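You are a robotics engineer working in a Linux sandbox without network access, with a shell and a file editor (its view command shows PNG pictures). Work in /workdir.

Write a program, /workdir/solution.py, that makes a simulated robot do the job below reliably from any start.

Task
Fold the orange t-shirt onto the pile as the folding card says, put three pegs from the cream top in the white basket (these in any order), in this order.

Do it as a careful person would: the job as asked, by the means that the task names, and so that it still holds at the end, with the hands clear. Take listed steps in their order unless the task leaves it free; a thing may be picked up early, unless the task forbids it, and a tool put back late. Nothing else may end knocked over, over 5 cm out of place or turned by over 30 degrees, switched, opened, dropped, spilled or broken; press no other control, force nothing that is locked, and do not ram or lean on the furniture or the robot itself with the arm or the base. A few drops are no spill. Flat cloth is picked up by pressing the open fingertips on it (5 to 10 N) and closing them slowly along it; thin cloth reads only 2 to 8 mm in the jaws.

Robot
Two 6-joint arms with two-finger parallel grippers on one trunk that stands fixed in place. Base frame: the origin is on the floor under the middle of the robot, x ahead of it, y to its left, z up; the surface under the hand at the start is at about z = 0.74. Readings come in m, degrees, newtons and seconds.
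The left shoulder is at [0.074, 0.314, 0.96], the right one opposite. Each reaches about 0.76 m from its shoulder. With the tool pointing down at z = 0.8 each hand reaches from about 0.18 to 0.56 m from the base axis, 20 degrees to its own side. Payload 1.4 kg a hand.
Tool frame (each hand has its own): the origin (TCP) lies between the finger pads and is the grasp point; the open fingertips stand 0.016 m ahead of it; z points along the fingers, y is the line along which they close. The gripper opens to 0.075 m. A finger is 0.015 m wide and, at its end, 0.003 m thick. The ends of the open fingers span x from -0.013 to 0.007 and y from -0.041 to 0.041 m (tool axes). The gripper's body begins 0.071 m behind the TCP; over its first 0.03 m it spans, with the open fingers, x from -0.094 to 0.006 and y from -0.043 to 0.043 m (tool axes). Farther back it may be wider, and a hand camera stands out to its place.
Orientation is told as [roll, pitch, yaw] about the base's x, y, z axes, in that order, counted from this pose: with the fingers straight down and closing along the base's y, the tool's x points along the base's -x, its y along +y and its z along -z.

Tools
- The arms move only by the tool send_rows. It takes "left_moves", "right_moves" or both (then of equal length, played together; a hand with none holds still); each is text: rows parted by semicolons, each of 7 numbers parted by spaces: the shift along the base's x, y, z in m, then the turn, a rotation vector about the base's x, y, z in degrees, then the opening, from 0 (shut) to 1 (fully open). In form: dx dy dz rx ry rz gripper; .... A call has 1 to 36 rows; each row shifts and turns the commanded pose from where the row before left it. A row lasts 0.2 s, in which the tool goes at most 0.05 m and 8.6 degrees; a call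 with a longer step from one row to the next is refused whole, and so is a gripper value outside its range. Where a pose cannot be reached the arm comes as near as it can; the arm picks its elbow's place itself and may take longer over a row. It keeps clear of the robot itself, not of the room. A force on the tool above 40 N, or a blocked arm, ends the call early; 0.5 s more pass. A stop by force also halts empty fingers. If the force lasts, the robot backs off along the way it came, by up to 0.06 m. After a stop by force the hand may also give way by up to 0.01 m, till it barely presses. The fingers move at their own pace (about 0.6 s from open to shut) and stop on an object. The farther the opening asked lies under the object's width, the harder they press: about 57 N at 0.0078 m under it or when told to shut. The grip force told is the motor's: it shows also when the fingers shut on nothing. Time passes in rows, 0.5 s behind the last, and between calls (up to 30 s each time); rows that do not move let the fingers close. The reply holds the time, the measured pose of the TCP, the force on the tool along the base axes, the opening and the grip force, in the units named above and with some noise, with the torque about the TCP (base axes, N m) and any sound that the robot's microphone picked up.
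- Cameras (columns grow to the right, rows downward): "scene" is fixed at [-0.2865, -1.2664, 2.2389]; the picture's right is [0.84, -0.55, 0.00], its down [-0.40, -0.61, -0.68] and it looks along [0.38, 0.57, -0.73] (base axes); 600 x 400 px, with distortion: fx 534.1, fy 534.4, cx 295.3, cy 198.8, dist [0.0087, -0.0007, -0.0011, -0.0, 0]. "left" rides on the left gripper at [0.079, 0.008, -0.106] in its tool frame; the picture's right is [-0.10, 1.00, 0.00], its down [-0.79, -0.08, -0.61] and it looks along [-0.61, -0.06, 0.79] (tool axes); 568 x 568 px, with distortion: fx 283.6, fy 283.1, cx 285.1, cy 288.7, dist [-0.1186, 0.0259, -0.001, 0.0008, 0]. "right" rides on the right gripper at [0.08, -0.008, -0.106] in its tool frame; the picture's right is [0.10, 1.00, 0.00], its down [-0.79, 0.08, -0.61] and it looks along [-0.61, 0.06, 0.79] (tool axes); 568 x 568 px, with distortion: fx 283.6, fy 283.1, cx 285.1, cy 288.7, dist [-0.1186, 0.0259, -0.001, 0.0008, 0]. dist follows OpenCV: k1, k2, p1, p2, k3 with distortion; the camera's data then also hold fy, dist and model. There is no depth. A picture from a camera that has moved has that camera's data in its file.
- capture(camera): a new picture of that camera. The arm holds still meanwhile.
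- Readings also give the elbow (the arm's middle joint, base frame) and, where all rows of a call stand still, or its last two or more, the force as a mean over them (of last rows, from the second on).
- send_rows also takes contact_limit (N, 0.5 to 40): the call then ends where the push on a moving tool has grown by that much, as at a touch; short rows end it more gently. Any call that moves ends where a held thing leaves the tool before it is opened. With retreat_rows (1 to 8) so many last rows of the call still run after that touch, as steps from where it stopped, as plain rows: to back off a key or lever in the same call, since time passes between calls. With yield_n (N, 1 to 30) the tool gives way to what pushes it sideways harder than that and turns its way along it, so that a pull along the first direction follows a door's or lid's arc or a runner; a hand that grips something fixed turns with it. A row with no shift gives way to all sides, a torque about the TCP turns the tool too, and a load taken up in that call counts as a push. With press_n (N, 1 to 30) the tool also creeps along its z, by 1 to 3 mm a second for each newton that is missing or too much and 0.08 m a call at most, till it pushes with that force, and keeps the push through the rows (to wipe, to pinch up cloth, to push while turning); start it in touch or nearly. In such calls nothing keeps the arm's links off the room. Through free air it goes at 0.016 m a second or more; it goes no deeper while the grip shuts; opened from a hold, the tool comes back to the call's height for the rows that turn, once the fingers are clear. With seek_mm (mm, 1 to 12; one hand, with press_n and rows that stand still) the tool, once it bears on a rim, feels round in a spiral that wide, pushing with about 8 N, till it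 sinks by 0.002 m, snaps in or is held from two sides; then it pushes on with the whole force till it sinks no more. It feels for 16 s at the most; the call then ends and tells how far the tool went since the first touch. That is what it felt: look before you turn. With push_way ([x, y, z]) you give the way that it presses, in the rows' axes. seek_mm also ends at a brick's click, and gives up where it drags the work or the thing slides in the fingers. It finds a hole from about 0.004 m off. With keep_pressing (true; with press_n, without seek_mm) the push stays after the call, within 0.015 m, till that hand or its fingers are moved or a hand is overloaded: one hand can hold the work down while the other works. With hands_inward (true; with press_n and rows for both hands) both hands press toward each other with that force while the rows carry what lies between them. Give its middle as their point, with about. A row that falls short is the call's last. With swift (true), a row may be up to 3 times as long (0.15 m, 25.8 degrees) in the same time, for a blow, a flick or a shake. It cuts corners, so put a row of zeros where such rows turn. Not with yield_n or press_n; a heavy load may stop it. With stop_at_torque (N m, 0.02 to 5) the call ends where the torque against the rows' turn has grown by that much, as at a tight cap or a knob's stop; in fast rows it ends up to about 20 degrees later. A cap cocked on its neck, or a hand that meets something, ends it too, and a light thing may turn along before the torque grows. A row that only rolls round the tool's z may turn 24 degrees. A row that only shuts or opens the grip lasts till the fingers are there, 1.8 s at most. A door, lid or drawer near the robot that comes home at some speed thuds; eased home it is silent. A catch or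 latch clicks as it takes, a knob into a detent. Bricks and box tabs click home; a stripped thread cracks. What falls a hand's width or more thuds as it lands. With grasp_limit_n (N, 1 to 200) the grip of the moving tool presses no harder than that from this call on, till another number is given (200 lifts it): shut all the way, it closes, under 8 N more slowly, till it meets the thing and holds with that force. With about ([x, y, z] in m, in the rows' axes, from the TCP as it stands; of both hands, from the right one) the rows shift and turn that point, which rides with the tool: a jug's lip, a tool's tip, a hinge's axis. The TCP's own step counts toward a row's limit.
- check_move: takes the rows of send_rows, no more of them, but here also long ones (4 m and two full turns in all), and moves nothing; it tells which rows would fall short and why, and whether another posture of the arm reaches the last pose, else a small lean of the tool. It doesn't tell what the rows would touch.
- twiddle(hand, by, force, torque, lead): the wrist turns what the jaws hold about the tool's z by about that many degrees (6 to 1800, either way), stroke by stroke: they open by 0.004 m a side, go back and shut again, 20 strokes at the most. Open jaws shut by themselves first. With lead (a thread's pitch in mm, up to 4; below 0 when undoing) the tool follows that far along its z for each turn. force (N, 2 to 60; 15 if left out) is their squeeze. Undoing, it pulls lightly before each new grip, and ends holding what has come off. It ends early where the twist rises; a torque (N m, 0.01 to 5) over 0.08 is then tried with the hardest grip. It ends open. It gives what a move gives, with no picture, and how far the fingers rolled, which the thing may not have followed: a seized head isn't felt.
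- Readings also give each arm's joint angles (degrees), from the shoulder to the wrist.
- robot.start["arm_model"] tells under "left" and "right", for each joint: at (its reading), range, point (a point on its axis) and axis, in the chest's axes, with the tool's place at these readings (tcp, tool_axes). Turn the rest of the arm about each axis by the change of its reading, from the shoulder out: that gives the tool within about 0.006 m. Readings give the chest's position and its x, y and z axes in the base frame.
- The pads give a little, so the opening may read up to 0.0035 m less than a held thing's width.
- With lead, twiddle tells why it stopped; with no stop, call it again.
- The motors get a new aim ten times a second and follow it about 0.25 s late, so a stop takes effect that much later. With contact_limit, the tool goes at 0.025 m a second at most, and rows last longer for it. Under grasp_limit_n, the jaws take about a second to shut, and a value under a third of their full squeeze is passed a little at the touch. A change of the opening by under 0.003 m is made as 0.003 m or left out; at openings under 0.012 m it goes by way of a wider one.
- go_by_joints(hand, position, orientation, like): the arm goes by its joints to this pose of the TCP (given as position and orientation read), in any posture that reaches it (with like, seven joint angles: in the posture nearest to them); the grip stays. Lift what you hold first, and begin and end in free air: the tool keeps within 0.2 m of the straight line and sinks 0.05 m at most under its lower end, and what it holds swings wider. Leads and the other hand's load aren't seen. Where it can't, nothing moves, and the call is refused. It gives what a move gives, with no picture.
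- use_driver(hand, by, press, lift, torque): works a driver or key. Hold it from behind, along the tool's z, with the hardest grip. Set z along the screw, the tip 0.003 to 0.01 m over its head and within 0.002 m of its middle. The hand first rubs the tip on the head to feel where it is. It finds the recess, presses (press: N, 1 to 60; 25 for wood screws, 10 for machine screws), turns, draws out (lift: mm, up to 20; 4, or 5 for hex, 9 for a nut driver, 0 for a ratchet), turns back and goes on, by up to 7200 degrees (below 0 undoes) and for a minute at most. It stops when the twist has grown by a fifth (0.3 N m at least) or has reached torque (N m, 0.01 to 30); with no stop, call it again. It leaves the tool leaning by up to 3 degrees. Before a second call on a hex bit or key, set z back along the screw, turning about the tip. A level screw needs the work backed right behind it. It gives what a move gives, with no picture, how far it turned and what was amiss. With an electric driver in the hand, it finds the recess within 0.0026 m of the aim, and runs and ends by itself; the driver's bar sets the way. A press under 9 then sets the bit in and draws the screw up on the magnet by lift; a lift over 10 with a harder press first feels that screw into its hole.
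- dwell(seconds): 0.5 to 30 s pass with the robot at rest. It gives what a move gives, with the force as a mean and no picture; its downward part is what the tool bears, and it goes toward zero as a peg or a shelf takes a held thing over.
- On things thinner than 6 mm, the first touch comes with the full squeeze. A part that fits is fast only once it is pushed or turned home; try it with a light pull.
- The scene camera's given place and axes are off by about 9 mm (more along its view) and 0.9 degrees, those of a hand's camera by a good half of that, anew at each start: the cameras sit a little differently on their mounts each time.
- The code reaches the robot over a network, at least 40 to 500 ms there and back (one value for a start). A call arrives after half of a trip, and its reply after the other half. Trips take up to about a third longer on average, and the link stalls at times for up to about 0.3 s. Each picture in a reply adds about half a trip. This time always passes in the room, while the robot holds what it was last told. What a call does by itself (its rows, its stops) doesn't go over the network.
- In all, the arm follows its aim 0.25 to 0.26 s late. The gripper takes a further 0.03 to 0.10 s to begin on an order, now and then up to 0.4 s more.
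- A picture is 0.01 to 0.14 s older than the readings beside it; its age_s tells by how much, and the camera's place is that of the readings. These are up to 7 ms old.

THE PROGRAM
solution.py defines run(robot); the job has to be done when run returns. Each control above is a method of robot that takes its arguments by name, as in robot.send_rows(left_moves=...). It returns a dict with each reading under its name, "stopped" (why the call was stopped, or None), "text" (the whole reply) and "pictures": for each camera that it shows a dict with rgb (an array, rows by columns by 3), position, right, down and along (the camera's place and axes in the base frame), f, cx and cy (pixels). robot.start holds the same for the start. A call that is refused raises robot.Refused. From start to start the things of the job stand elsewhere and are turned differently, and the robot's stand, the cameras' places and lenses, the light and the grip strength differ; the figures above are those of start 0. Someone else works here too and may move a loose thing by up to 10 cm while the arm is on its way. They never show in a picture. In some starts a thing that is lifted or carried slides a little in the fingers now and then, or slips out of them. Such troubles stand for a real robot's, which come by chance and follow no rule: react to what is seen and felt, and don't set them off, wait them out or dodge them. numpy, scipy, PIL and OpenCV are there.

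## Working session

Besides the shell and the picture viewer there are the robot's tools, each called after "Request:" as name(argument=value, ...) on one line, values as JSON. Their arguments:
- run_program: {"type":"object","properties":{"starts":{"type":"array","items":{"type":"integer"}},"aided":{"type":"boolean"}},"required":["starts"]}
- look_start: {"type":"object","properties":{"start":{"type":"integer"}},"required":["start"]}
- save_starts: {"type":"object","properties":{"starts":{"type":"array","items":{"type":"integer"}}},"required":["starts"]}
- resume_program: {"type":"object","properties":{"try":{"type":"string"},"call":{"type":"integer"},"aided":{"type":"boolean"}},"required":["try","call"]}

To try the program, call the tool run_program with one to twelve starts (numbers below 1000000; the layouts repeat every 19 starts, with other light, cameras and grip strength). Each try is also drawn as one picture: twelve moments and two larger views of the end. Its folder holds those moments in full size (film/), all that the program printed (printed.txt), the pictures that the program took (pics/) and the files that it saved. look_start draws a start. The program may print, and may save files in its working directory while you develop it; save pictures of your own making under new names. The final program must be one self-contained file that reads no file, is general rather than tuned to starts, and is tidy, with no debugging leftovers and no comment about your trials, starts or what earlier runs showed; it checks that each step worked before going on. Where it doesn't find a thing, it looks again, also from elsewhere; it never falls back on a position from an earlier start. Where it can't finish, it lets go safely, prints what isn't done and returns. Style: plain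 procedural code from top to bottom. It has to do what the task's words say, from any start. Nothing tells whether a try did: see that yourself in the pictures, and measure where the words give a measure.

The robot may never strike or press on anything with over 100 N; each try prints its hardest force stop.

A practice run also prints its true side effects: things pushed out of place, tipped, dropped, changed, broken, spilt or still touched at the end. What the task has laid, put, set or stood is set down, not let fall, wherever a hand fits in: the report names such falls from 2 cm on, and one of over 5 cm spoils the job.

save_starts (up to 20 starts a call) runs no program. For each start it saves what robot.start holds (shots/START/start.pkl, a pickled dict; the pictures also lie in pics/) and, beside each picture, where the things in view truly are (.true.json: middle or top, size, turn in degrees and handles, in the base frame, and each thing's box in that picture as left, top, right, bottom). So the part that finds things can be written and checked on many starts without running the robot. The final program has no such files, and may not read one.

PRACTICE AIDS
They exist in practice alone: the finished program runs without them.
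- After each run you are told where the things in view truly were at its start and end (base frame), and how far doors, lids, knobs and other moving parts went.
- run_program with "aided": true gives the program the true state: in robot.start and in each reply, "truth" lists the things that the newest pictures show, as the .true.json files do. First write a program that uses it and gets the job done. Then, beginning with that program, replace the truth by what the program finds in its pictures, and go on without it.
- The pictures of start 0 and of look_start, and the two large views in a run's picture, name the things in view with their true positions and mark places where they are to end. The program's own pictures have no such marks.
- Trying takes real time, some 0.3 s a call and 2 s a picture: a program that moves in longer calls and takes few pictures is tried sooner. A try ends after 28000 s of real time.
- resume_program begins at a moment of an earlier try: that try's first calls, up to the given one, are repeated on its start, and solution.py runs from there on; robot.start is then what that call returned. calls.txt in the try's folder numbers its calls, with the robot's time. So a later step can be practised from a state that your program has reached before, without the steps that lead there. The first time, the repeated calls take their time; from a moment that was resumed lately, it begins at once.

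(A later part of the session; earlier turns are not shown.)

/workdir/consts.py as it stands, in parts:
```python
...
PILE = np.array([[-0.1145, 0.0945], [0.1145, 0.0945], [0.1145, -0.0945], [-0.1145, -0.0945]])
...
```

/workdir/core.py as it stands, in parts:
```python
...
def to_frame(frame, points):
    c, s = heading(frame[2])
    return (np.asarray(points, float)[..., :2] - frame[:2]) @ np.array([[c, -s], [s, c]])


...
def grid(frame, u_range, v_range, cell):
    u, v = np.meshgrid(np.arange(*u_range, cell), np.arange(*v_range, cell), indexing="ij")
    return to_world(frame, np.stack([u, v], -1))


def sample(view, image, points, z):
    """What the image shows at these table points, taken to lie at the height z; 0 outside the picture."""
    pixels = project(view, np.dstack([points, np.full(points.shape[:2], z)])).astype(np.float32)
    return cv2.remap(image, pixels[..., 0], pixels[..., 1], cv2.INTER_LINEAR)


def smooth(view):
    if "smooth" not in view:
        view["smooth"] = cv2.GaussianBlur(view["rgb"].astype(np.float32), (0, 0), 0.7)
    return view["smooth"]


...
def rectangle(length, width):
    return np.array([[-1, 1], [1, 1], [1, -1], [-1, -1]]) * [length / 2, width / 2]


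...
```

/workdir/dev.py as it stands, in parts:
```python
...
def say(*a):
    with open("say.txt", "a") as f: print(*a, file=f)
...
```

View /workdir/v/a.png

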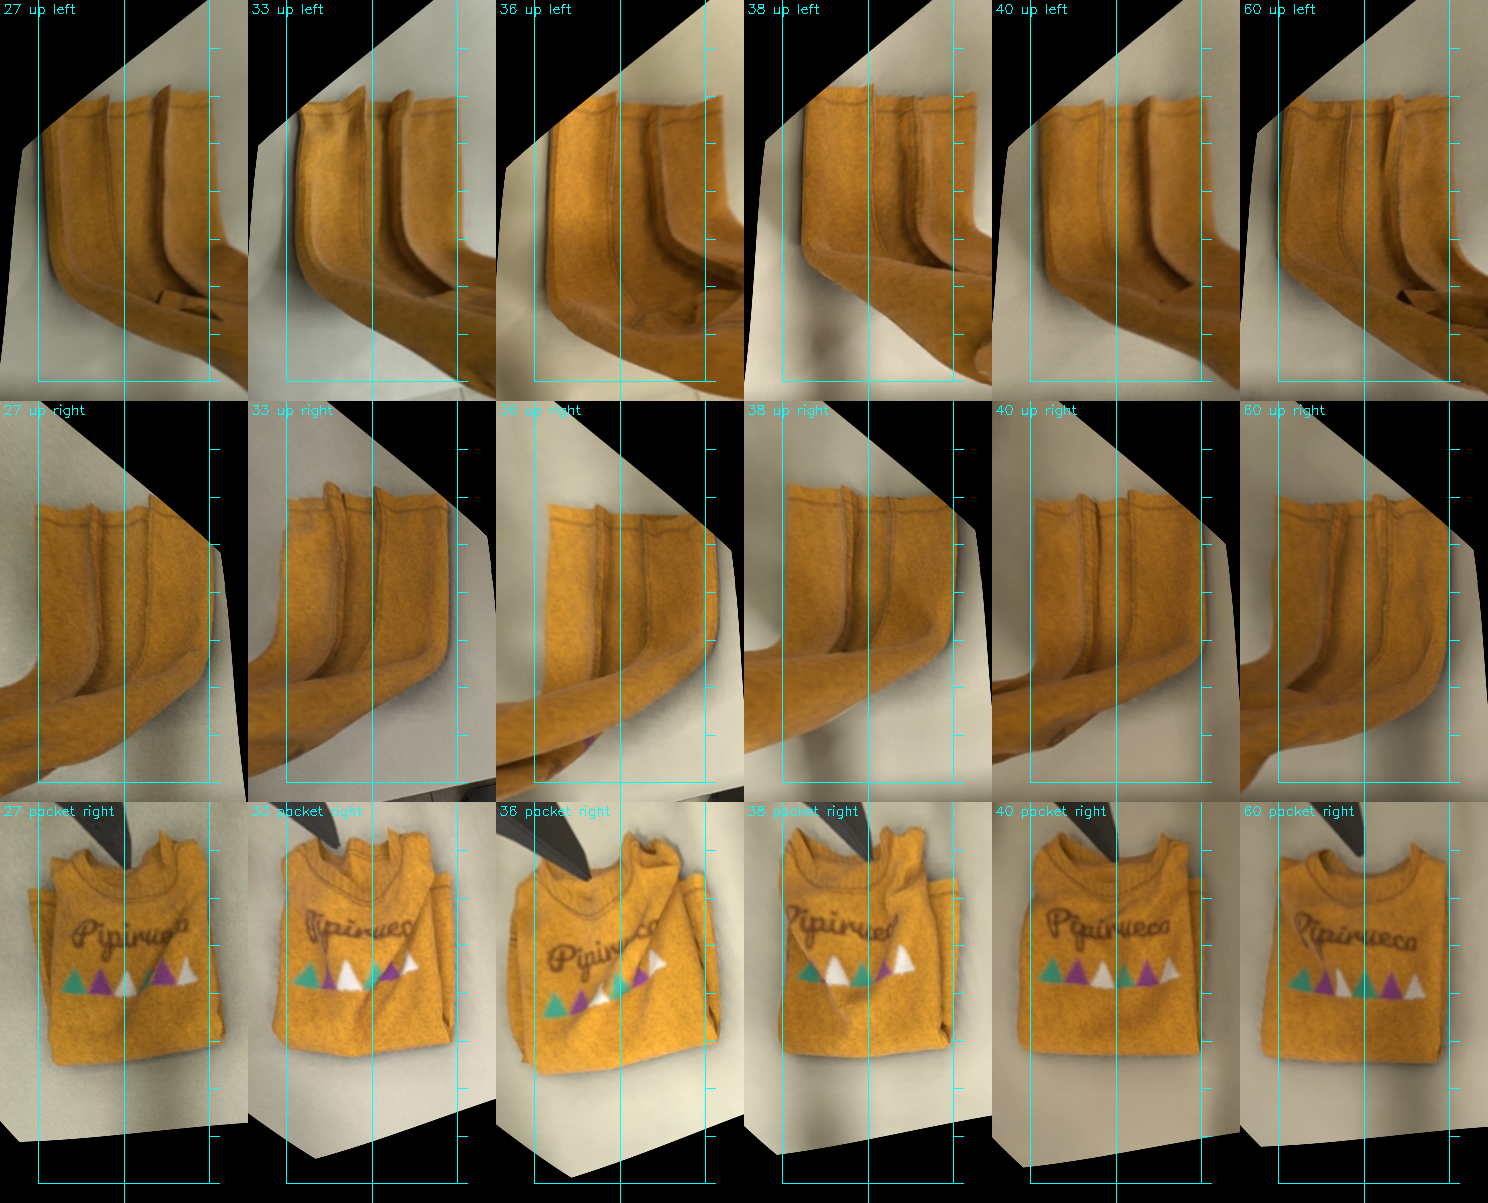

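```bash
cd /workdir && cat > p1.py <<'E'
import sys,pickle,re,glob
from core import *
np.set_printoptions(precision=1,suppress=True,linewidth=200)
def print_row(view, frame, z):
    points = grid(frame, (-0.07, 0.07), (-0.085, 0.085), 0.001)
    r, g, b = np.moveaxis(sample(view, smooth(view), points, z), -1, 0)
    mask = (b > 0.55 * r) & (b > 20)
    mask = cv2.morphologyEx(mask.astype(np.uint8), cv2.MORPH_OPEN, np.ones((3, 3), np.uint8)) > 0
    return points[mask], mask
T=[]
for run in sorted(glob.glob('runs/01[89]_*')):
    S=pickle.load(open(run+'/shots.pkl','rb')); V=[v for t,v in S if t=='pile']
    if not V: continue
    v=V[0]; txt=open(run+'/say.txt').read(); m=re.search(r'^PILE \[(.*?)\] \[.*?\] \d+ \[(.*?)\]',txt,re.M)
    f=np.array(m.group(1).split(),float); true=f-np.array(m.group(2).split(),float)/1000
    P,mask=print_row(v,f,.782)
    uv=to_frame(true,P)*1000
    d=np.linalg.eigh(np.cov(uv.T))[1][:,1]; d*=np.sign(d[1])
    print(run[-11:],len(P),'mean',uv.mean(0),'v ends',np.percentile(uv[:,1],[0.3,99.7]),'u ends',np.percentile(uv[:,0],[1,99]),'angle',np.round(-1000*d[0]),'edge fit',(np.r_[to_frame(true,f),f[2]-true[2]])*1000)
    im=sample(v,v['rgb'],grid(true,(-.14,.14),(-.12,.12),.001),.782); im[70:210,35:205][mask[:140,:170]]//=1
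    cv2.rectangle(im,(25,25),(214,254),(0,255,255),1); T.append(np.vstack([im[::-1,::-1],np.pad(np.dstack([mask[::-1,::-1][:140,:170]*255]*3).astype(np.uint8),((0,0),(35,im.shape[1]-205),(0,0)))]))
while len(T)%6: T.append(T[0]*0)
cv2.imwrite('v/a.png',np.vstack([np.hstack(T[i:i+6]) for i in range(0,len(T),6)])[:,:,::-1])
E
python3 p1.py
```

```text
018_start27 2247 mean [-37.   17.7] v ends [-61.3  94.1] u ends [-53.3   4.8] angle -36.0 edge fit [ 10.8   7.9 -36.4]
018_start33 2154 mean [-47.8   5.7] v ends [-63.7  90. ] u ends [-61.8 -32.5] angle 22.0 edge fit [ -0.1   3.6 -39. ]
018_start36 2160 mean [-46.5  11.6] v ends [-62.2  94.4] u ends [-63.1 -28.1] angle 7.0 edge fit [  0.3   7.7 -43.8]
018_start40 1768 mean [-48.7   9.2] v ends [-59.3  94.3] u ends [-60.3 -34.7] angle 18.0 edge fit [ -1.1   8.  -36.8]
018_start60 2136 mean [-41.1  19.8] v ends [-58.7  96.7] u ends [-58.4  -1.7] angle -24.0 edge fit [  6.9  10.7 -32.2]
019_start27 2405 mean [-35.6  23.5] v ends [-60.4  96. ] u ends [-55.  28.] angle -102.0 edge fit [  9.8   9.7 -37.5]
019_start33 2180 mean [-46.9   5. ] v ends [-64.9  88.7] u ends [-62.4 -31. ] angle 26.0 edge fit [  0.1   2.8 -30.6]
019_start36 2199 mean [-47.5  10.2] v ends [-63.7  93. ] u ends [-64.6 -29.6] angle 6.0 edge fit [ -1.3   6.3 -43.7]
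019_start38 2170 mean [-48.4   4.5] v ends [-65.7  90. ] u ends [-63.6 -33.8] angle 21.0 edge fit [ -2.1   3.4 -42. ]
019_start40 1763 mean [-48.3   9.2] v ends [-59.1  94.5] u ends [-60.5 -34.4] angle 22.0 edge fit [ -0.6   8.1 -37.1]
019_start60 2116 mean [-39.9  19.6] v ends [-57.6  96.8] u ends [-56.8  -1.9] angle -18.0 edge fit [  7.8  11.  -29.7]
```

View /workdir/v/a.png

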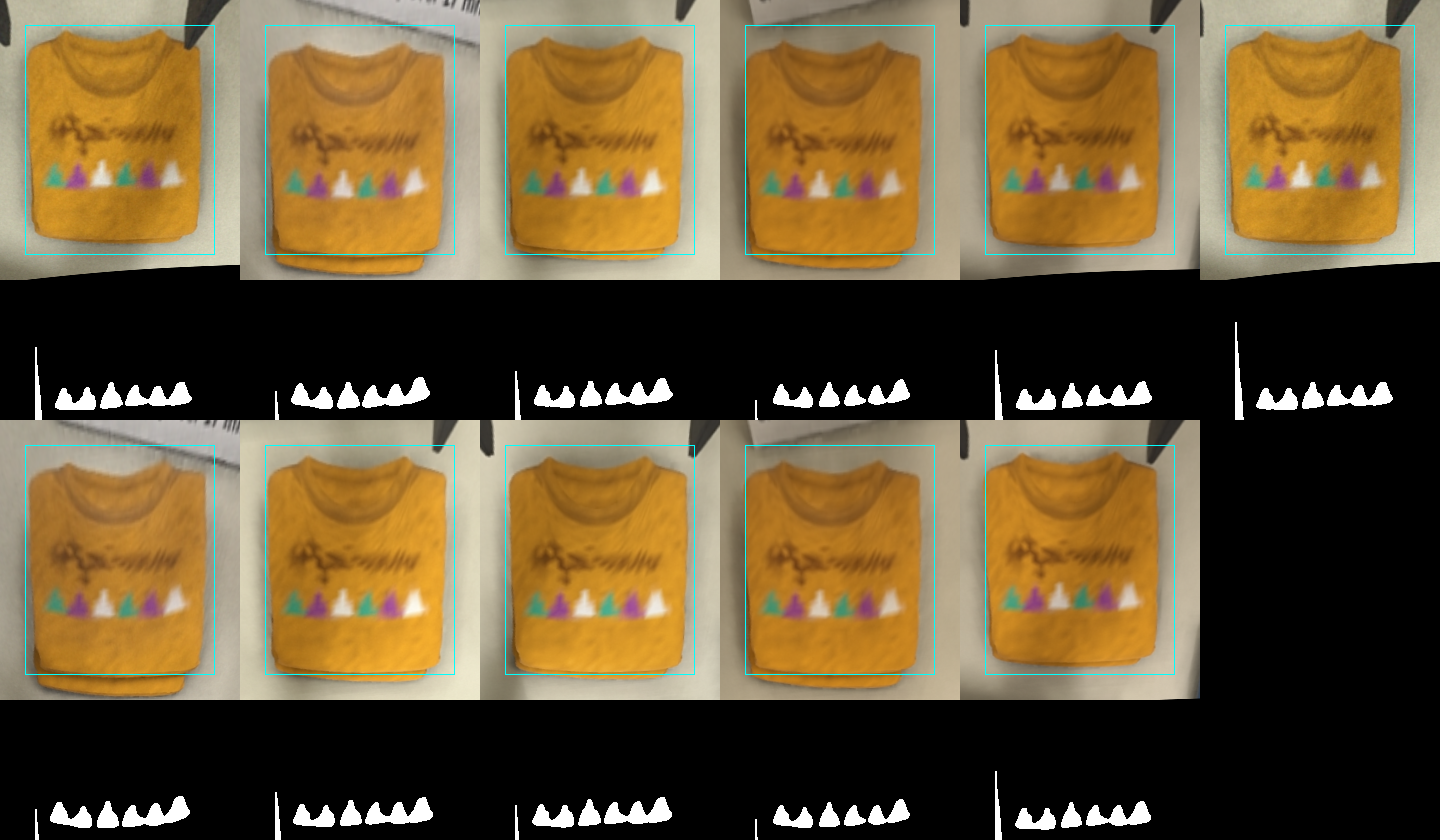

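```bash
cd /workdir && cat build.sh && wc -l *.py && cat core.py
```

```text
cat core.py consts.py cloth.py see.py fold.py half.py xfer.py pegs.py ${1:-exp.py} dev.py > solution.py
    14 b1.py
    19 b2.py
    16 clear.py
   227 cloth.py
    24 consts.py
   536 core.py
    15 crop.py
    21 ctop.py
    81 dev.py
    51 exp.py
    12 fin.py
   136 fold.py
    31 fric.py
    92 half.py
    41 hm.py
    32 kin.py
    35 lay.py
    50 lib0.py
    32 meas.py
    80 mock.py
    13 mont.py
    14 obs.py
    23 p1.py
   217 pegs.py
    14 row.py
    85 see.py
    28 sheet.py
  1576 solution.py
    27 stiff.py
    16 top.py
    10 tr.py
    21 tv.py
    18 tv2.py
    56 viz.py
   127 xfer.py
    16 zoom.py
  3806 total
import cv2
import numpy as np
from scipy.spatial.transform import Rotation

HANDS = ("left", "right")
SIDE = {"left": 1.0, "right": -1.0}
TABLE = 0.74
CLOTH = TABLE + 0.002
TIP = 0.016
FULL_OPEN = 0.075
FAST = 0.04
DOWN = np.diag([-1.0, 1.0, -1.0])
UP = np.array([0.0, 0.0, 1.0])
JOINTS = [0, 1, 3, 4, 5, 6]
WRIST_SAG = 0.021
SQUARE_ARM = np.radians([0, 0, 90, 90, 90, 0])
STIFFNESS = np.array([80.0, 80.0, 80.0, 10.0, 10.0, 10.0])
FRICTION = np.radians([0.2, 0.85, 0.6, 0.7, 0.4, 0.8])

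# Four corners of the gripper's body and its camera, in the tool's axes, and where each meets the robot's platform.
HAND_CORNERS = np.array([[0, 0.055, -0.071], [0, -0.055, -0.071], [-0.094, 0.055, -0.071], [-0.094, -0.055, -0.071],
                         [0.079, 0, -0.106]])
PLATFORM_FRONT = np.array([0.172, 0.172, 0.172, 0.172, 0.192])
PLATFORM_TOP = np.array([0.93, 0.93, 0.93, 0.93, 0.885])

# Half the outline of the flat t-shirt: u from the hem to the collar, v from its middle line.
HALF_OUTLINE = np.array([[0.0, 0.1665], [0.261, 0.1651], [0.2446, 0.2013], [0.3407, 0.2561], [0.3974, 0.1521],
                         [0.4312, 0.066], [0.4423, 0.0527], [0.4308, 0.032], [0.4266, 0.0]])
OUTLINE = np.vstack([HALF_OUTLINE, (HALF_OUTLINE * [1, -1])[-2::-1]])


class Trouble(Exception):
    """A step could not be done."""


# ---------------------------------------------------------------- geometry

def turn(vector):
    return cv2.Rodrigues(np.asarray(vector, float))[0]


def turn_vector(matrix):
    return Rotation.from_matrix(matrix).as_rotvec()


def unit(vector):
    return np.asarray(vector, float) / max(np.linalg.norm(vector), 1e-9)


def heading(angle):
    return np.array([np.cos(angle), np.sin(angle)])


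def bearing(vector):
    return np.arctan2(vector[1], vector[0])


def wrap(angle, period=2 * np.pi):
    return (angle + period / 2) % period - period / 2


def at(xy, z):
    return np.array([xy[0], xy[1], z])


def to_world(frame, points):
    """frame is (x, y, angle) on the table."""
    c, s = heading(frame[2])
    return np.asarray(points, float) @ np.array([[c, s], [-s, c]]) + frame[:2]


def to_frame(frame, points):
    c, s = heading(frame[2])
    return (np.asarray(points, float)[..., :2] - frame[:2]) @ np.array([[c, -s], [s, c]])


def tool_axes(yaw, lean=0.0, roll=0.0):
    """Fingers down, turned by yaw, their tips swung ahead by lean and to the left by roll."""
    return turn([0, 0, yaw]) @ turn([roll, 0, 0]) @ turn([0, -lean, 0]) @ DOWN


# ---------------------------------------------------------------- the arms

def forward(arm, q):
    """TCP, tool axes, and the joints' points and axes at the joint angles q."""
    axes, shift, points, directions = np.eye(3), np.zeros(3), [], []
    for point, axis, angle in zip(arm["points"], arm["axes"], q - arm["at"]):
        points.append(axes @ point + shift)
        directions.append(axes @ axis)
        axes = axes @ turn(axis * angle)
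        shift = points[-1] - axes @ point
    return axes @ arm["tcp"] + shift, axes @ arm["tool"], np.array(points), np.array(directions)


def true_forward(arm, q):
    """As forward, from the joints' readings, with the calibrated offsets, the wrist's sag and the arm's true stand."""
    q = q + arm["offsets"]
    q[3] -= WRIST_SAG * np.sin(np.sum((q - SQUARE_ARM)[1:4]))
    tcp, tool, points, directions = forward(arm, q)
    tilt, foot = turn(arm["stand"][:3]), arm["points"][0]
    shift = foot - tilt @ foot + arm["stand"][3:]
    return tilt @ tcp + shift, tilt @ tool, points @ tilt.T + shift, directions @ tilt.T


def inverse(arm, tip, axes):
    """Joint readings that truly put the fingertips there, and how much room they leave (below 0: out of reach)."""
    tcp, tool, points, directions = arm["square"]
    untilt = turn(-arm["stand"][:3])
    tip, axes = points[0] + untilt @ (tip - arm["stand"][3:] - points[0]), untilt @ axes
    wrist0 = at(points[5], points[4][2])
    wrist = tip - TIP * axes[:, 2] - axes @ tool.T @ (tcp - wrist0)
    swing = bearing(wrist - points[0])
    m = turn([0, 0, -swing]) @ axes @ tool.T
    pitch, side, roll = np.arctan2(m[0, 2], m[2, 2]), -np.arcsin(np.clip(m[1, 2], -1, 1)), np.arctan2(m[1, 0], m[1, 1])
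    link = points[3][2] - wrist0[2]
    out = np.linalg.norm((wrist - points[0])[:2]) + link * np.sin(pitch) - (points[1][0] - points[0][0])
    rise = wrist[2] + link * np.cos(pitch) - points[1][2]
    upper, fore = points[2] - points[1], points[3] - points[2]
    a, b, span = np.linalg.norm(upper), np.linalg.norm(fore), np.hypot(out, rise)
    bend = np.arccos(np.clip((span ** 2 - a * a - b * b) / (2 * a * b), -1, 1))
    shoulder = np.arctan2(out, rise) - np.arctan2(b * np.sin(bend), a + b * np.cos(bend))
    elbow = bend - np.arctan2(fore[0], fore[2])
    change = np.array([swing * directions[0][2], shoulder, elbow, pitch + WRIST_SAG * np.sin(pitch) - shoulder - elbow,
                       side * directions[4][0], roll * directions[5][2]])
    q = SQUARE_ARM + change - arm["offsets"]
    room = min(np.min(q - arm["range"][:, 0]), np.min(arm["range"][:, 1] - q), 2.8 * (a + b - span))
    return q, room


def make_arm(start, hand):
    model, chest = start["arm_model"][hand], np.array(start["chest position"])
    arm = {"at": np.radians(model["at"])[JOINTS], "range": np.radians(model["range"])[JOINTS],
           "points": np.array(model["point"])[JOINTS] + chest,
           "axes": np.array([unit(model["axis"][j]) for j in JOINTS]), "tcp": np.array(model["tcp"]) + chest,
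           "tool": Rotation.from_matrix(np.array(model["tool_axes"]).T).as_matrix(),
           "offsets": np.zeros(6), "mount": np.zeros(6), "stand": np.zeros(6),
           "grip": min(1.0, start[hand + "_width"] / FULL_OPEN)}
    arm["square"] = forward(arm, SQUARE_ARM)
    arm["base"] = arm["points"][0][:2]
    take_reading(arm, start, hand)
    return arm


def take_reading(arm, reply, hand):
    """Makes the measured pose the commanded one."""
    arm.update(command=read_pose(reply, hand), aim=read_joints(reply, hand), drag=np.zeros(6), trim=np.zeros(3))


def read_pose(reply, hand):
    axes = Rotation.from_euler("xyz", reply[hand + "_orientation"], degrees=True).as_matrix() @ DOWN
    return np.array(reply[hand + "_position"]), axes


def read_joints(reply, hand):
    return np.radians(reply[hand + "_joint angles"])[JOINTS]


def true_pose(job, hand):
    """Where the fingertips and the tool's axes truly are."""
    tcp, axes = true_forward(job[hand], read_joints(job["reply"], hand))[:2]
    return tcp + TIP * axes[:, 2], axes


def body_gap(job, hand, tip, axes):
    """How far the gripper and its camera stay in front of the robot's own platform."""
    tcp, tool = forward(job[hand], inverse(job[hand], tip, axes)[0])[:2]
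    points = tcp + HAND_CORNERS @ tool.T
    return np.min(np.maximum(points[:, 0] - PLATFORM_FRONT, points[:, 2] - PLATFORM_TOP))


def reaches(job, hand, tip, axes, margin=0.04):
    return inverse(job[hand], tip, axes)[1] > margin and body_gap(job, hand, tip, axes) > 0


def command_for(arm, tip, axes, push=0.0):
    """The next pose to command so that the fingertips get there and press down with this force.

    It allows for the joints' springiness and for the friction that holds each joint back.
    """
    q = inverse(arm, tip + arm["trim"], axes)[0]
    tcp, tool, pivots, directions = forward(arm, q)
    q = q - push * np.cross(directions, tcp + TIP * tool[:, 2] - pivots)[:, 2] / STIFFNESS
    arm["drag"], arm["aim"] = np.clip(arm["drag"] + 4 * (q - arm["aim"]), -FRICTION, FRICTION), q
    return forward(arm, q + arm["drag"])[:2]


def row_text(rows):
    return "; ".join(" ".join(f"{value:.5f}" for value in row) for row in rows)


def play(job, paths, **options):
    """Sends a row for each (fingertips, axes, opening[, push]) of each hand's path; tells whether all were run."""
    commands = {hand: [job[hand]["command"] + (job[hand]["grip"],)]
                + [command_for(job[hand], tip, axes, *push) + (grip,) for tip, axes, grip, *push in path]
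                for hand, path in paths.items()}
    rows = {hand: [] for hand in paths}
    for i in range(len(next(iter(paths.values())))):
        steps = {hand: np.r_[c[i + 1][0] - c[i][0], np.degrees(turn_vector(c[i + 1][1] @ c[i][1].T))]
                 for hand, c in commands.items()}
        parts = int(max(max(np.linalg.norm(s[:3]) / 0.049, np.linalg.norm(s[3:]) / 8.5) for s in steps.values())) + 1
        for hand, step in steps.items():
            grips = np.linspace(commands[hand][i][2], commands[hand][i + 1][2], parts + 1)[1:]
            rows[hand] += [np.r_[step / parts, np.clip(grip, 0, 1)] for grip in grips]
    whole = True
    for first in range(0, len(next(iter(rows.values()))), 36):
        reply = job["robot"].send_rows(**{hand + "_moves": row_text(rows[hand][first:first + 36]) for hand in rows},
                                       **options)
        job["reply"] = reply
        whole = not reply["stopped"] and "approached as far" not in reply["text"]
        if not whole:
            break
    for hand, path in paths.items():
        arm = job[hand]
        arm["command"], arm["grip"], arm["goal"] = commands[hand][-1][:2], path[-1][2], path[-1][:2]
        if not whole:
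            take_reading(arm, reply, hand)
            arm["goal"] = true_pose(job, hand)
    return whole


def carry(job, paths):
    """As play, but goes on from where a passing stop has left the hands."""
    for _ in range(3):
        if play(job, paths):
            return True
        gaps = sum(np.linalg.norm([pose[0] - job[hand]["goal"][0] for pose in path], axis=1) for hand, path in paths.items())
        paths = {hand: path[int(gaps.argmin()):] for hand, path in paths.items()}
    return False


def shortfall(job, hand):
    return job[hand]["goal"][0] - true_pose(job, hand)[0]


def trim(job, hands, weights=1.0):
    """Adds to the coming commands what the soft joints have fallen short of the goal."""
    for hand in hands:
        job[hand]["trim"] = job[hand]["trim"] + np.clip(shortfall(job, hand) * weights, -0.015, 0.015)


def between(first, second, share):
    return (first[0] + share * (second[0] - first[0]),
            turn(share * turn_vector(second[1] @ first[1].T)) @ first[1], first[2] + share * (second[2] - first[2]))


def lay_out(job, legs):
    """legs is a list of (speed in m a row, {hand: (fingertips, axes, opening)}); None keeps what was before."""
    hands = [hand for hand in HANDS if any(hand in goals for _, goals in legs)]
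    now = {hand: job[hand]["goal"] + (job[hand]["grip"],) for hand in hands}
    paths = {hand: [] for hand in hands}
    for speed, goals in legs:
        then = {hand: tuple(old if new is None else new for old, new in zip(now[hand], goals.get(hand, now[hand])))
                for hand in hands}
        count = 1 + int(max(max(np.linalg.norm(then[hand][0] - now[hand][0]) / speed,
                                np.linalg.norm(turn_vector(then[hand][1] @ now[hand][1].T)) / 0.125) for hand in hands))
        for hand in hands:
            paths[hand] += [between(now[hand], then[hand], (i + 1) / count) for i in range(count)]
        now = then
    return paths


def move(job, *legs):
    paths = lay_out(job, legs)
    for hand in paths:
        job[hand]["trim"] = np.zeros(3)
    return carry(job, paths)


# ---------------------------------------------------------------- the cameras

def as_view(job, name, picture):
    view = dict(picture, name=name)
    view["given"] = (np.array(picture["position"], float),
                     Rotation.from_matrix(np.array([picture["right"], picture["down"], picture["along"]]).T).as_matrix())
    if name in HANDS:
        tcp, axes = read_pose(job["reply"], name)
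        view["q"] = read_joints(job["reply"], name)
        view["on_tool"] = (axes.T @ (view["given"][0] - tcp), axes.T @ view["given"][1])
    view["wobble"] = np.zeros(3)
    place_camera(job, view)
    return view


def place_camera(job, view):
    """Sets the view's true place and axes from the calibration."""
    if view["name"] in HANDS:
        arm = job[view["name"]]
        tcp, tool, points, directions = true_forward(arm, view["q"])
        view["place"] = tcp + tool @ (view["on_tool"][0] + arm["mount"][3:])
        view["axes"] = turn(view["wobble"]) @ tool @ turn(arm["mount"][:3]) @ view["on_tool"][1]
        view["chain"] = (tool, points, directions)
    else:
        view["place"] = view["given"][0] + job["scene_mount"][3:]
        view["axes"] = turn(job["scene_mount"][:3]) @ view["given"][1]


def look(job, name):
    return as_view(job, name, job["robot"].capture(camera=name)["pictures"][name])


def project(view, points):
    local = (np.asarray(points, float) - view["place"]) @ view["axes"]
    depth = np.maximum(local[..., 2], 1e-3)
    x, y = local[..., 0] / depth, local[..., 1] / depth
    k1, k2, p1, p2, k3 = view.get("dist", np.zeros(5))
    r2 = np.minimum(x * x + y * y, 4.0)
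    radial = 1 + r2 * (k1 + r2 * (k2 + r2 * k3))
    pixels = np.stack([view["f"] * (x * radial + 2 * p1 * x * y + p2 * (r2 + 2 * x * x)) + view["cx"],
                       view.get("fy", view["f"]) * (y * radial + p1 * (r2 + 2 * y * y) + 2 * p2 * x * y) + view["cy"]], -1)
    pixels[(local[..., 2] < 0.01) | (r2 >= 4.0)] = -1000
    return pixels


def sight_lines(view, pixels):
    """Directions of these pixels in the camera's own axes."""
    matrix = np.array([[view["f"], 0, view["cx"]], [0, view.get("fy", view["f"]), view["cy"]], [0, 0, 1]])
    flat = cv2.undistortPointsIter(np.asarray(pixels, float).reshape(-1, 1, 2), matrix,
                                   np.array(view.get("dist", np.zeros(5)), float), None, None, (3, 20, 1e-6))[:, 0]
    return np.c_[flat, np.ones(len(flat))]


def on_level(view, lines, z):
    rays = lines @ view["axes"].T
    return view["place"] + rays * ((z - view["place"][2]) / np.minimum(rays[:, 2], -0.02))[:, None]


def grid(frame, u_range, v_range, cell):
    u, v = np.meshgrid(np.arange(*u_range, cell), np.arange(*v_range, cell), indexing="ij")
    return to_world(frame, np.stack([u, v], -1))


def sample(view, image, points, z):
    """What the image shows at these table points, taken to lie at the height z; 0 outside the picture."""
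    pixels = project(view, np.dstack([points, np.full(points.shape[:2], z)])).astype(np.float32)
    return cv2.remap(image, pixels[..., 0], pixels[..., 1], cv2.INTER_LINEAR)


def smooth(view):
    if "smooth" not in view:
        view["smooth"] = cv2.GaussianBlur(view["rgb"].astype(np.float32), (0, 0), 0.7)
    return view["smooth"]


def orange_mask(view):
    r, g, b = np.moveaxis(smooth(view), -1, 0)
    mask = (r - b > 0.40 * (r + b + 12)) & (g > 0.45 * r) & (g < 0.95 * r) & (r > 45)
    return cv2.morphologyEx(mask.astype(np.uint8), cv2.MORPH_OPEN, np.ones((3, 3), np.uint8))


def bare_mask(view):
    """Light, nearly grey pixels: the table top and the like, but not the robot's dark parts."""
    r, g, b = np.moveaxis(smooth(view), -1, 0)
    return ((np.abs(r - b) < 0.3 * (r + b)) & (g > 0.55 * np.percentile(g[::4, ::4], 85))).astype(np.uint8)


def orange_edges(view, step=3):
    """Sight lines to the places where orange cloth borders on the light table, and to points just outside them."""
    mask, image = orange_mask(view), smooth(view)
    contours = [c[::step, 0] for c in cv2.findContours(mask, cv2.RETR_LIST, cv2.CHAIN_APPROX_NONE)[0] if len(c) > 40]
    pixels = np.vstack(contours + [np.zeros((0, 2), int)])
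    pixels = pixels[np.all((pixels > 6) & (pixels < np.array(mask.shape[::-1]) - 7), axis=1)]
    if len(pixels) == 0:
        return np.zeros((0, 3)), np.zeros((0, 3))
    soft = cv2.GaussianBlur(mask.astype(np.float32), (0, 0), 1.5)
    outward = -np.stack([cv2.Sobel(soft, cv2.CV_32F, *d)[pixels[:, 1], pixels[:, 0]] for d in ((1, 0), (0, 1))], 1)
    outward /= np.linalg.norm(outward, axis=1)[:, None] + 1e-9
    across = (pixels[:, None] + outward[:, None] * np.arange(-4, 5.1, 0.5)[None, :, None]).astype(np.float32)
    profile = cv2.remap(image, across[..., 0], across[..., 1], cv2.INTER_LINEAR)
    inside, outside = profile[:, :2].mean(1), profile[:, -2:].mean(1)
    clear = (outside[:, 1] > 0.75 * inside[:, 1]) & (outside[:, 2] > inside[:, 2] + 25)
    blue = (profile[..., 2] - inside[:, 2:]) / np.maximum(outside[:, 2:] - inside[:, 2:], 1)
    edge = pixels + outward * (0.5 * np.clip(1 - blue, 0, 1).sum(1) - 4.25)[:, None]
    along = outward[:, ::-1] * [1, -1]
    return sight_lines(view, edge)[clear], sight_lines(view, edge + along)[clear]


def edges_on_table(view, low=CLOTH, high=CLOTH):
    """The cloth's edge as points with their outward normals: low where it faces the camera, else high."""
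    if "edges" not in view:
        view["edges"] = orange_edges(view)
    points, beside = (on_level(view, lines, low) for lines in view["edges"])
    along = (beside - points)[:, :2]
    normals = along[:, ::-1] * [1, -1] / (np.linalg.norm(along, axis=1)[:, None] + 1e-9)
    facing = (normals * (view["place"] - points)[:, :2]).sum(1) > 0
    return on_level(view, view["edges"][0], np.where(facing, low, high)), normals


def match_outline(frame, outline, points, normals, used=None):
    """For each edge point: its distance outside the nearest side that faces its way, that side's normal, and the gap."""
    corners = to_world(frame, outline)
    sides = np.roll(corners, -1, 0) - corners
    lengths = np.linalg.norm(sides, axis=1)
    facing = sides[:, ::-1] * [-1, 1] / lengths[:, None]
    offset = points[:, None, :2] - corners
    share = np.clip((offset * sides).sum(-1) / lengths ** 2, 0, 1)
    gap = np.linalg.norm(offset - share[..., None] * sides, axis=-1) + (normals @ facing.T < 0.75)
    if used is not None:
        gap[:, ~used] += 1
    side, each = gap.argmin(1), np.arange(len(points))
    return (offset[each, side] * facing[side]).sum(1), facing[side], gap[each, side]


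def rectangle(length, width):
    return np.array([[-1, 1], [1, 1], [1, -1], [-1, -1]]) * [length / 2, width / 2]


def orange_votes(view):
    return orange_mask(view).astype(np.float32) - bare_mask(view)


def find_shape(views, votes_in, outline, angles, z, apart_from=None):
    """The frame in which this outline has most votes for it inside and most against it around, and its score up to 1."""
    cell, origin = 0.008, np.array([-0.2, -1.3, 0.0])
    points = grid(origin, (0, 1.5), (0, 2.4), cell)
    votes = np.clip(sum(sample(view, votes_in(view), points, z) for view in views), -1, 1)
    if apart_from is not None:
        cv2.fillPoly(votes, [np.round((apart_from - origin[:2])[:, ::-1] / cell).astype(np.int32)], -1.0)
    middle, best = (outline.min(0) + outline.max(0)) / 2, (-np.inf, None)
    for angle in np.radians(angles):
        shape = np.zeros((85, 85), np.float32)
        corners = to_world(np.array([0, 0, angle]), outline - middle) / cell + 42
        cv2.fillPoly(shape, [np.round(corners[:, ::-1]).astype(np.int32)], 1.0)
        rim = cv2.dilate(shape, np.ones((7, 7), np.uint8)) - shape
        score = cv2.matchTemplate(votes, shape - rim, cv2.TM_CCORR) / (shape.sum() + rim.sum())
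        i, j = np.unravel_index(score.argmax(), score.shape)
        if score[i, j] > best[0]:
            centre = origin[:2] + (np.array([i, j]) + 42) * cell
            best = (score[i, j], np.r_[centre - middle[0] * heading(angle), angle])
    return best[1], best[0]


def calibrate(job, views, shirt, touches=()):
    """Fits the shirt's frame, the joints' offsets and the cameras' mounts so that all views show the shirt's outline,
    and so that the fingertips lie on it at the touches (hand, joint readings).

    Returns the frame and, for each view, how many edge points agree with it.
    """
    arm_spread = np.r_[np.radians([0.8, 1.2, 1.6, 2.8, 2.3, 1.8]), [0.006] * 3, [0.003] * 3,
                       0.009, 0.007, 0.0001, 0.006, 0.005, 0.004]
    spread = np.r_[0.05, 0.05, 0.1, [0.016] * 3, [0.012] * 3, arm_spread, arm_spread, [0.003] * 3 * len(views)]
    first = {"left": 9, "right": 27}
    x = np.concatenate([np.zeros(3), job["scene_mount"]] + [job[hand][key] for hand in HANDS for key in ("offsets", "mount", "stand")]
                       + [view["wobble"] for view in views])
    for scale in (40, 40, 30, 30, 20, 20, 14, 10, 7, 5, 3.5, 2.5, 2, 1.5, 1.5):
        normal, pull, agreeing = np.diag(spread ** -2.0), -x / spread ** 2, []
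        frame = shirt + x[:3]
        for k, view in enumerate(views):
            place_camera(job, view)
            points, normals = edges_on_table(view)
            error, facing, gap = match_outline(frame, OUTLINE, points, normals)
            rays = points - view["place"]
            distance = np.linalg.norm(rays, axis=1)
            pixel = distance ** 2 / -rays[:, 2] / view["f"]
            push = np.c_[facing, -(facing * rays[:, :2]).sum(1) / rays[:, 2]]
            slope = np.zeros((len(points), len(x)))
            lever = points[:, :2] - frame[:2]
            slope[:, :3] = -np.c_[facing, lever[:, 0] * facing[:, 1] - lever[:, 1] * facing[:, 0]]
            swing = np.cross(rays, push)
            if view["name"] in HANDS:
                tool, pivots, directions = view["chain"]
                by_joint = (np.cross(points[:, None] - pivots, push[:, None]) * directions).sum(-1)
                i = first[view["name"]]
                slope[:, i:i + 18] = np.c_[by_joint, swing @ tool, push @ tool, np.cross(points - pivots[0], push), push]
                slope[:, 45 + 3 * k:48 + 3 * k] = swing
            else:
                slope[:, 3:9] = np.c_[swing, push]
            near = pixel * (scale if view["name"] in HANDS else max(0.3 * scale, 1.0))
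            weight = (distance < 2.5) / (1 + (gap / near) ** 2) ** 2 / (2 * pixel + 1.5 * near) ** 2
            normal += slope.T @ (slope * weight[:, None])
            pull -= slope.T @ (error * weight)
            agreeing.append(int((gap < near).sum()))
        for hand, q in touches:
            tcp, tool, pivots, directions = true_forward(job[hand], q)
            tip, slope = tcp + TIP * tool[:, 2], np.zeros(len(x))
            slope[first[hand]:first[hand] + 18] = np.r_[np.cross(directions, tip - pivots)[:, 2], np.zeros(6),
                                                        np.cross(tip - pivots[0], UP), UP]
            normal += np.outer(slope, slope) / 0.0005 ** 2
            pull -= slope * (tip[2] - CLOTH) / 0.0005 ** 2
        x += np.linalg.solve(normal, pull)
        job["scene_mount"] = x[3:9].copy()
        for hand, i in first.items():
            job[hand]["offsets"], job[hand]["mount"], job[hand]["stand"] = x[i:i + 18].reshape(3, 6).copy()
        for k, view in enumerate(views):
            view["wobble"] = x[45 + 3 * k:48 + 3 * k].copy()
    for view in views:
        place_camera(job, view)
    for hand in HANDS:
        job[hand]["goal"] = true_pose(job, hand)
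    return shirt + x[:3], agreeing


def within_reach(job, hand, tip, axes, most_lean=0.6):
    """The pose leaned away from the arm's base as far as needed, and shifted or turned if that is not enough."""
    outward = at(unit(tip[:2] - job[hand]["base"]), 0)
    for back in (0, 0.01, 0.02, 0.03, 0.045, 0.06, 0.08, 0.11, 0.15, 0.2, 0.3):
        for lean in np.arange(0, most_lean + 1e-6, 0.02):
            place, leaned = tip - back * outward, turn(lean * np.cross(outward, UP)) @ axes
            if inverse(job[hand], place, leaned)[1] > 0.07:
                while body_gap(job, hand, place, leaned) < 0:
                    place = place + [0.002, 0, 0]
                return place, leaned
    q = np.clip(inverse(job[hand], tip, axes)[0], *(job[hand]["range"] + [0.06, -0.06]).T)
    tcp, axes = true_forward(job[hand], q)[:2]
    return tcp + TIP * axes[:, 2], axes


def travel(job, goals):
    """Swings the hands through free air to (fingertips, axes, opening), each joint turning evenly."""
    ends = {hand: np.array([inverse(job[hand], *pose[:2])[0] for pose in (job[hand]["goal"], goal)])
            for hand, goal in goals.items()}
    count = 2 + int(max(np.max(np.abs(last - first) * [12, 10, 10, 8, 8, 7]) for first, last in ends.values()))
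    paths = {}
    for hand, (first, last) in ends.items():
        poses = [true_forward(job[hand], q)[:2] for q in np.linspace(first, last, count)[1:]]
        lowest = min(job[hand]["goal"][0][2], goals[hand][0][2])
        tips = [tcp + TIP * axes[:, 2] for tcp, axes in poses]
        paths[hand] = [within_reach(job, hand, at(tip, max(tip[2], lowest)), axes) + (goals[hand][2],)
                       for tip, (_, axes) in zip(tips, poses)] + [goals[hand]]
        job[hand]["trim"] = np.zeros(3)
    return carry(job, paths)


def visit(job, poses, grip=1.0):
    """Takes the hands to (fingertips, yaw, lean) and returns their pictures."""
    move(job, (FAST, {hand: within_reach(job, hand, np.array(tip), tool_axes(yaw, lean)) + (grip,)
                      for hand, (tip, yaw, lean) in poses.items()}), (FAST, {}))
    return [look(job, hand) for hand in poses]


def begin(robot):
    job = {"robot": robot, "reply": robot.start, "scene_mount": np.zeros(6)}
    for hand in HANDS:
        job[hand] = make_arm(robot.start, hand)
        job[hand]["goal"] = true_pose(job, hand)
    job["opening views"] = [as_view(job, hand, robot.start["pictures"][hand]) for hand in HANDS]
    return job
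```

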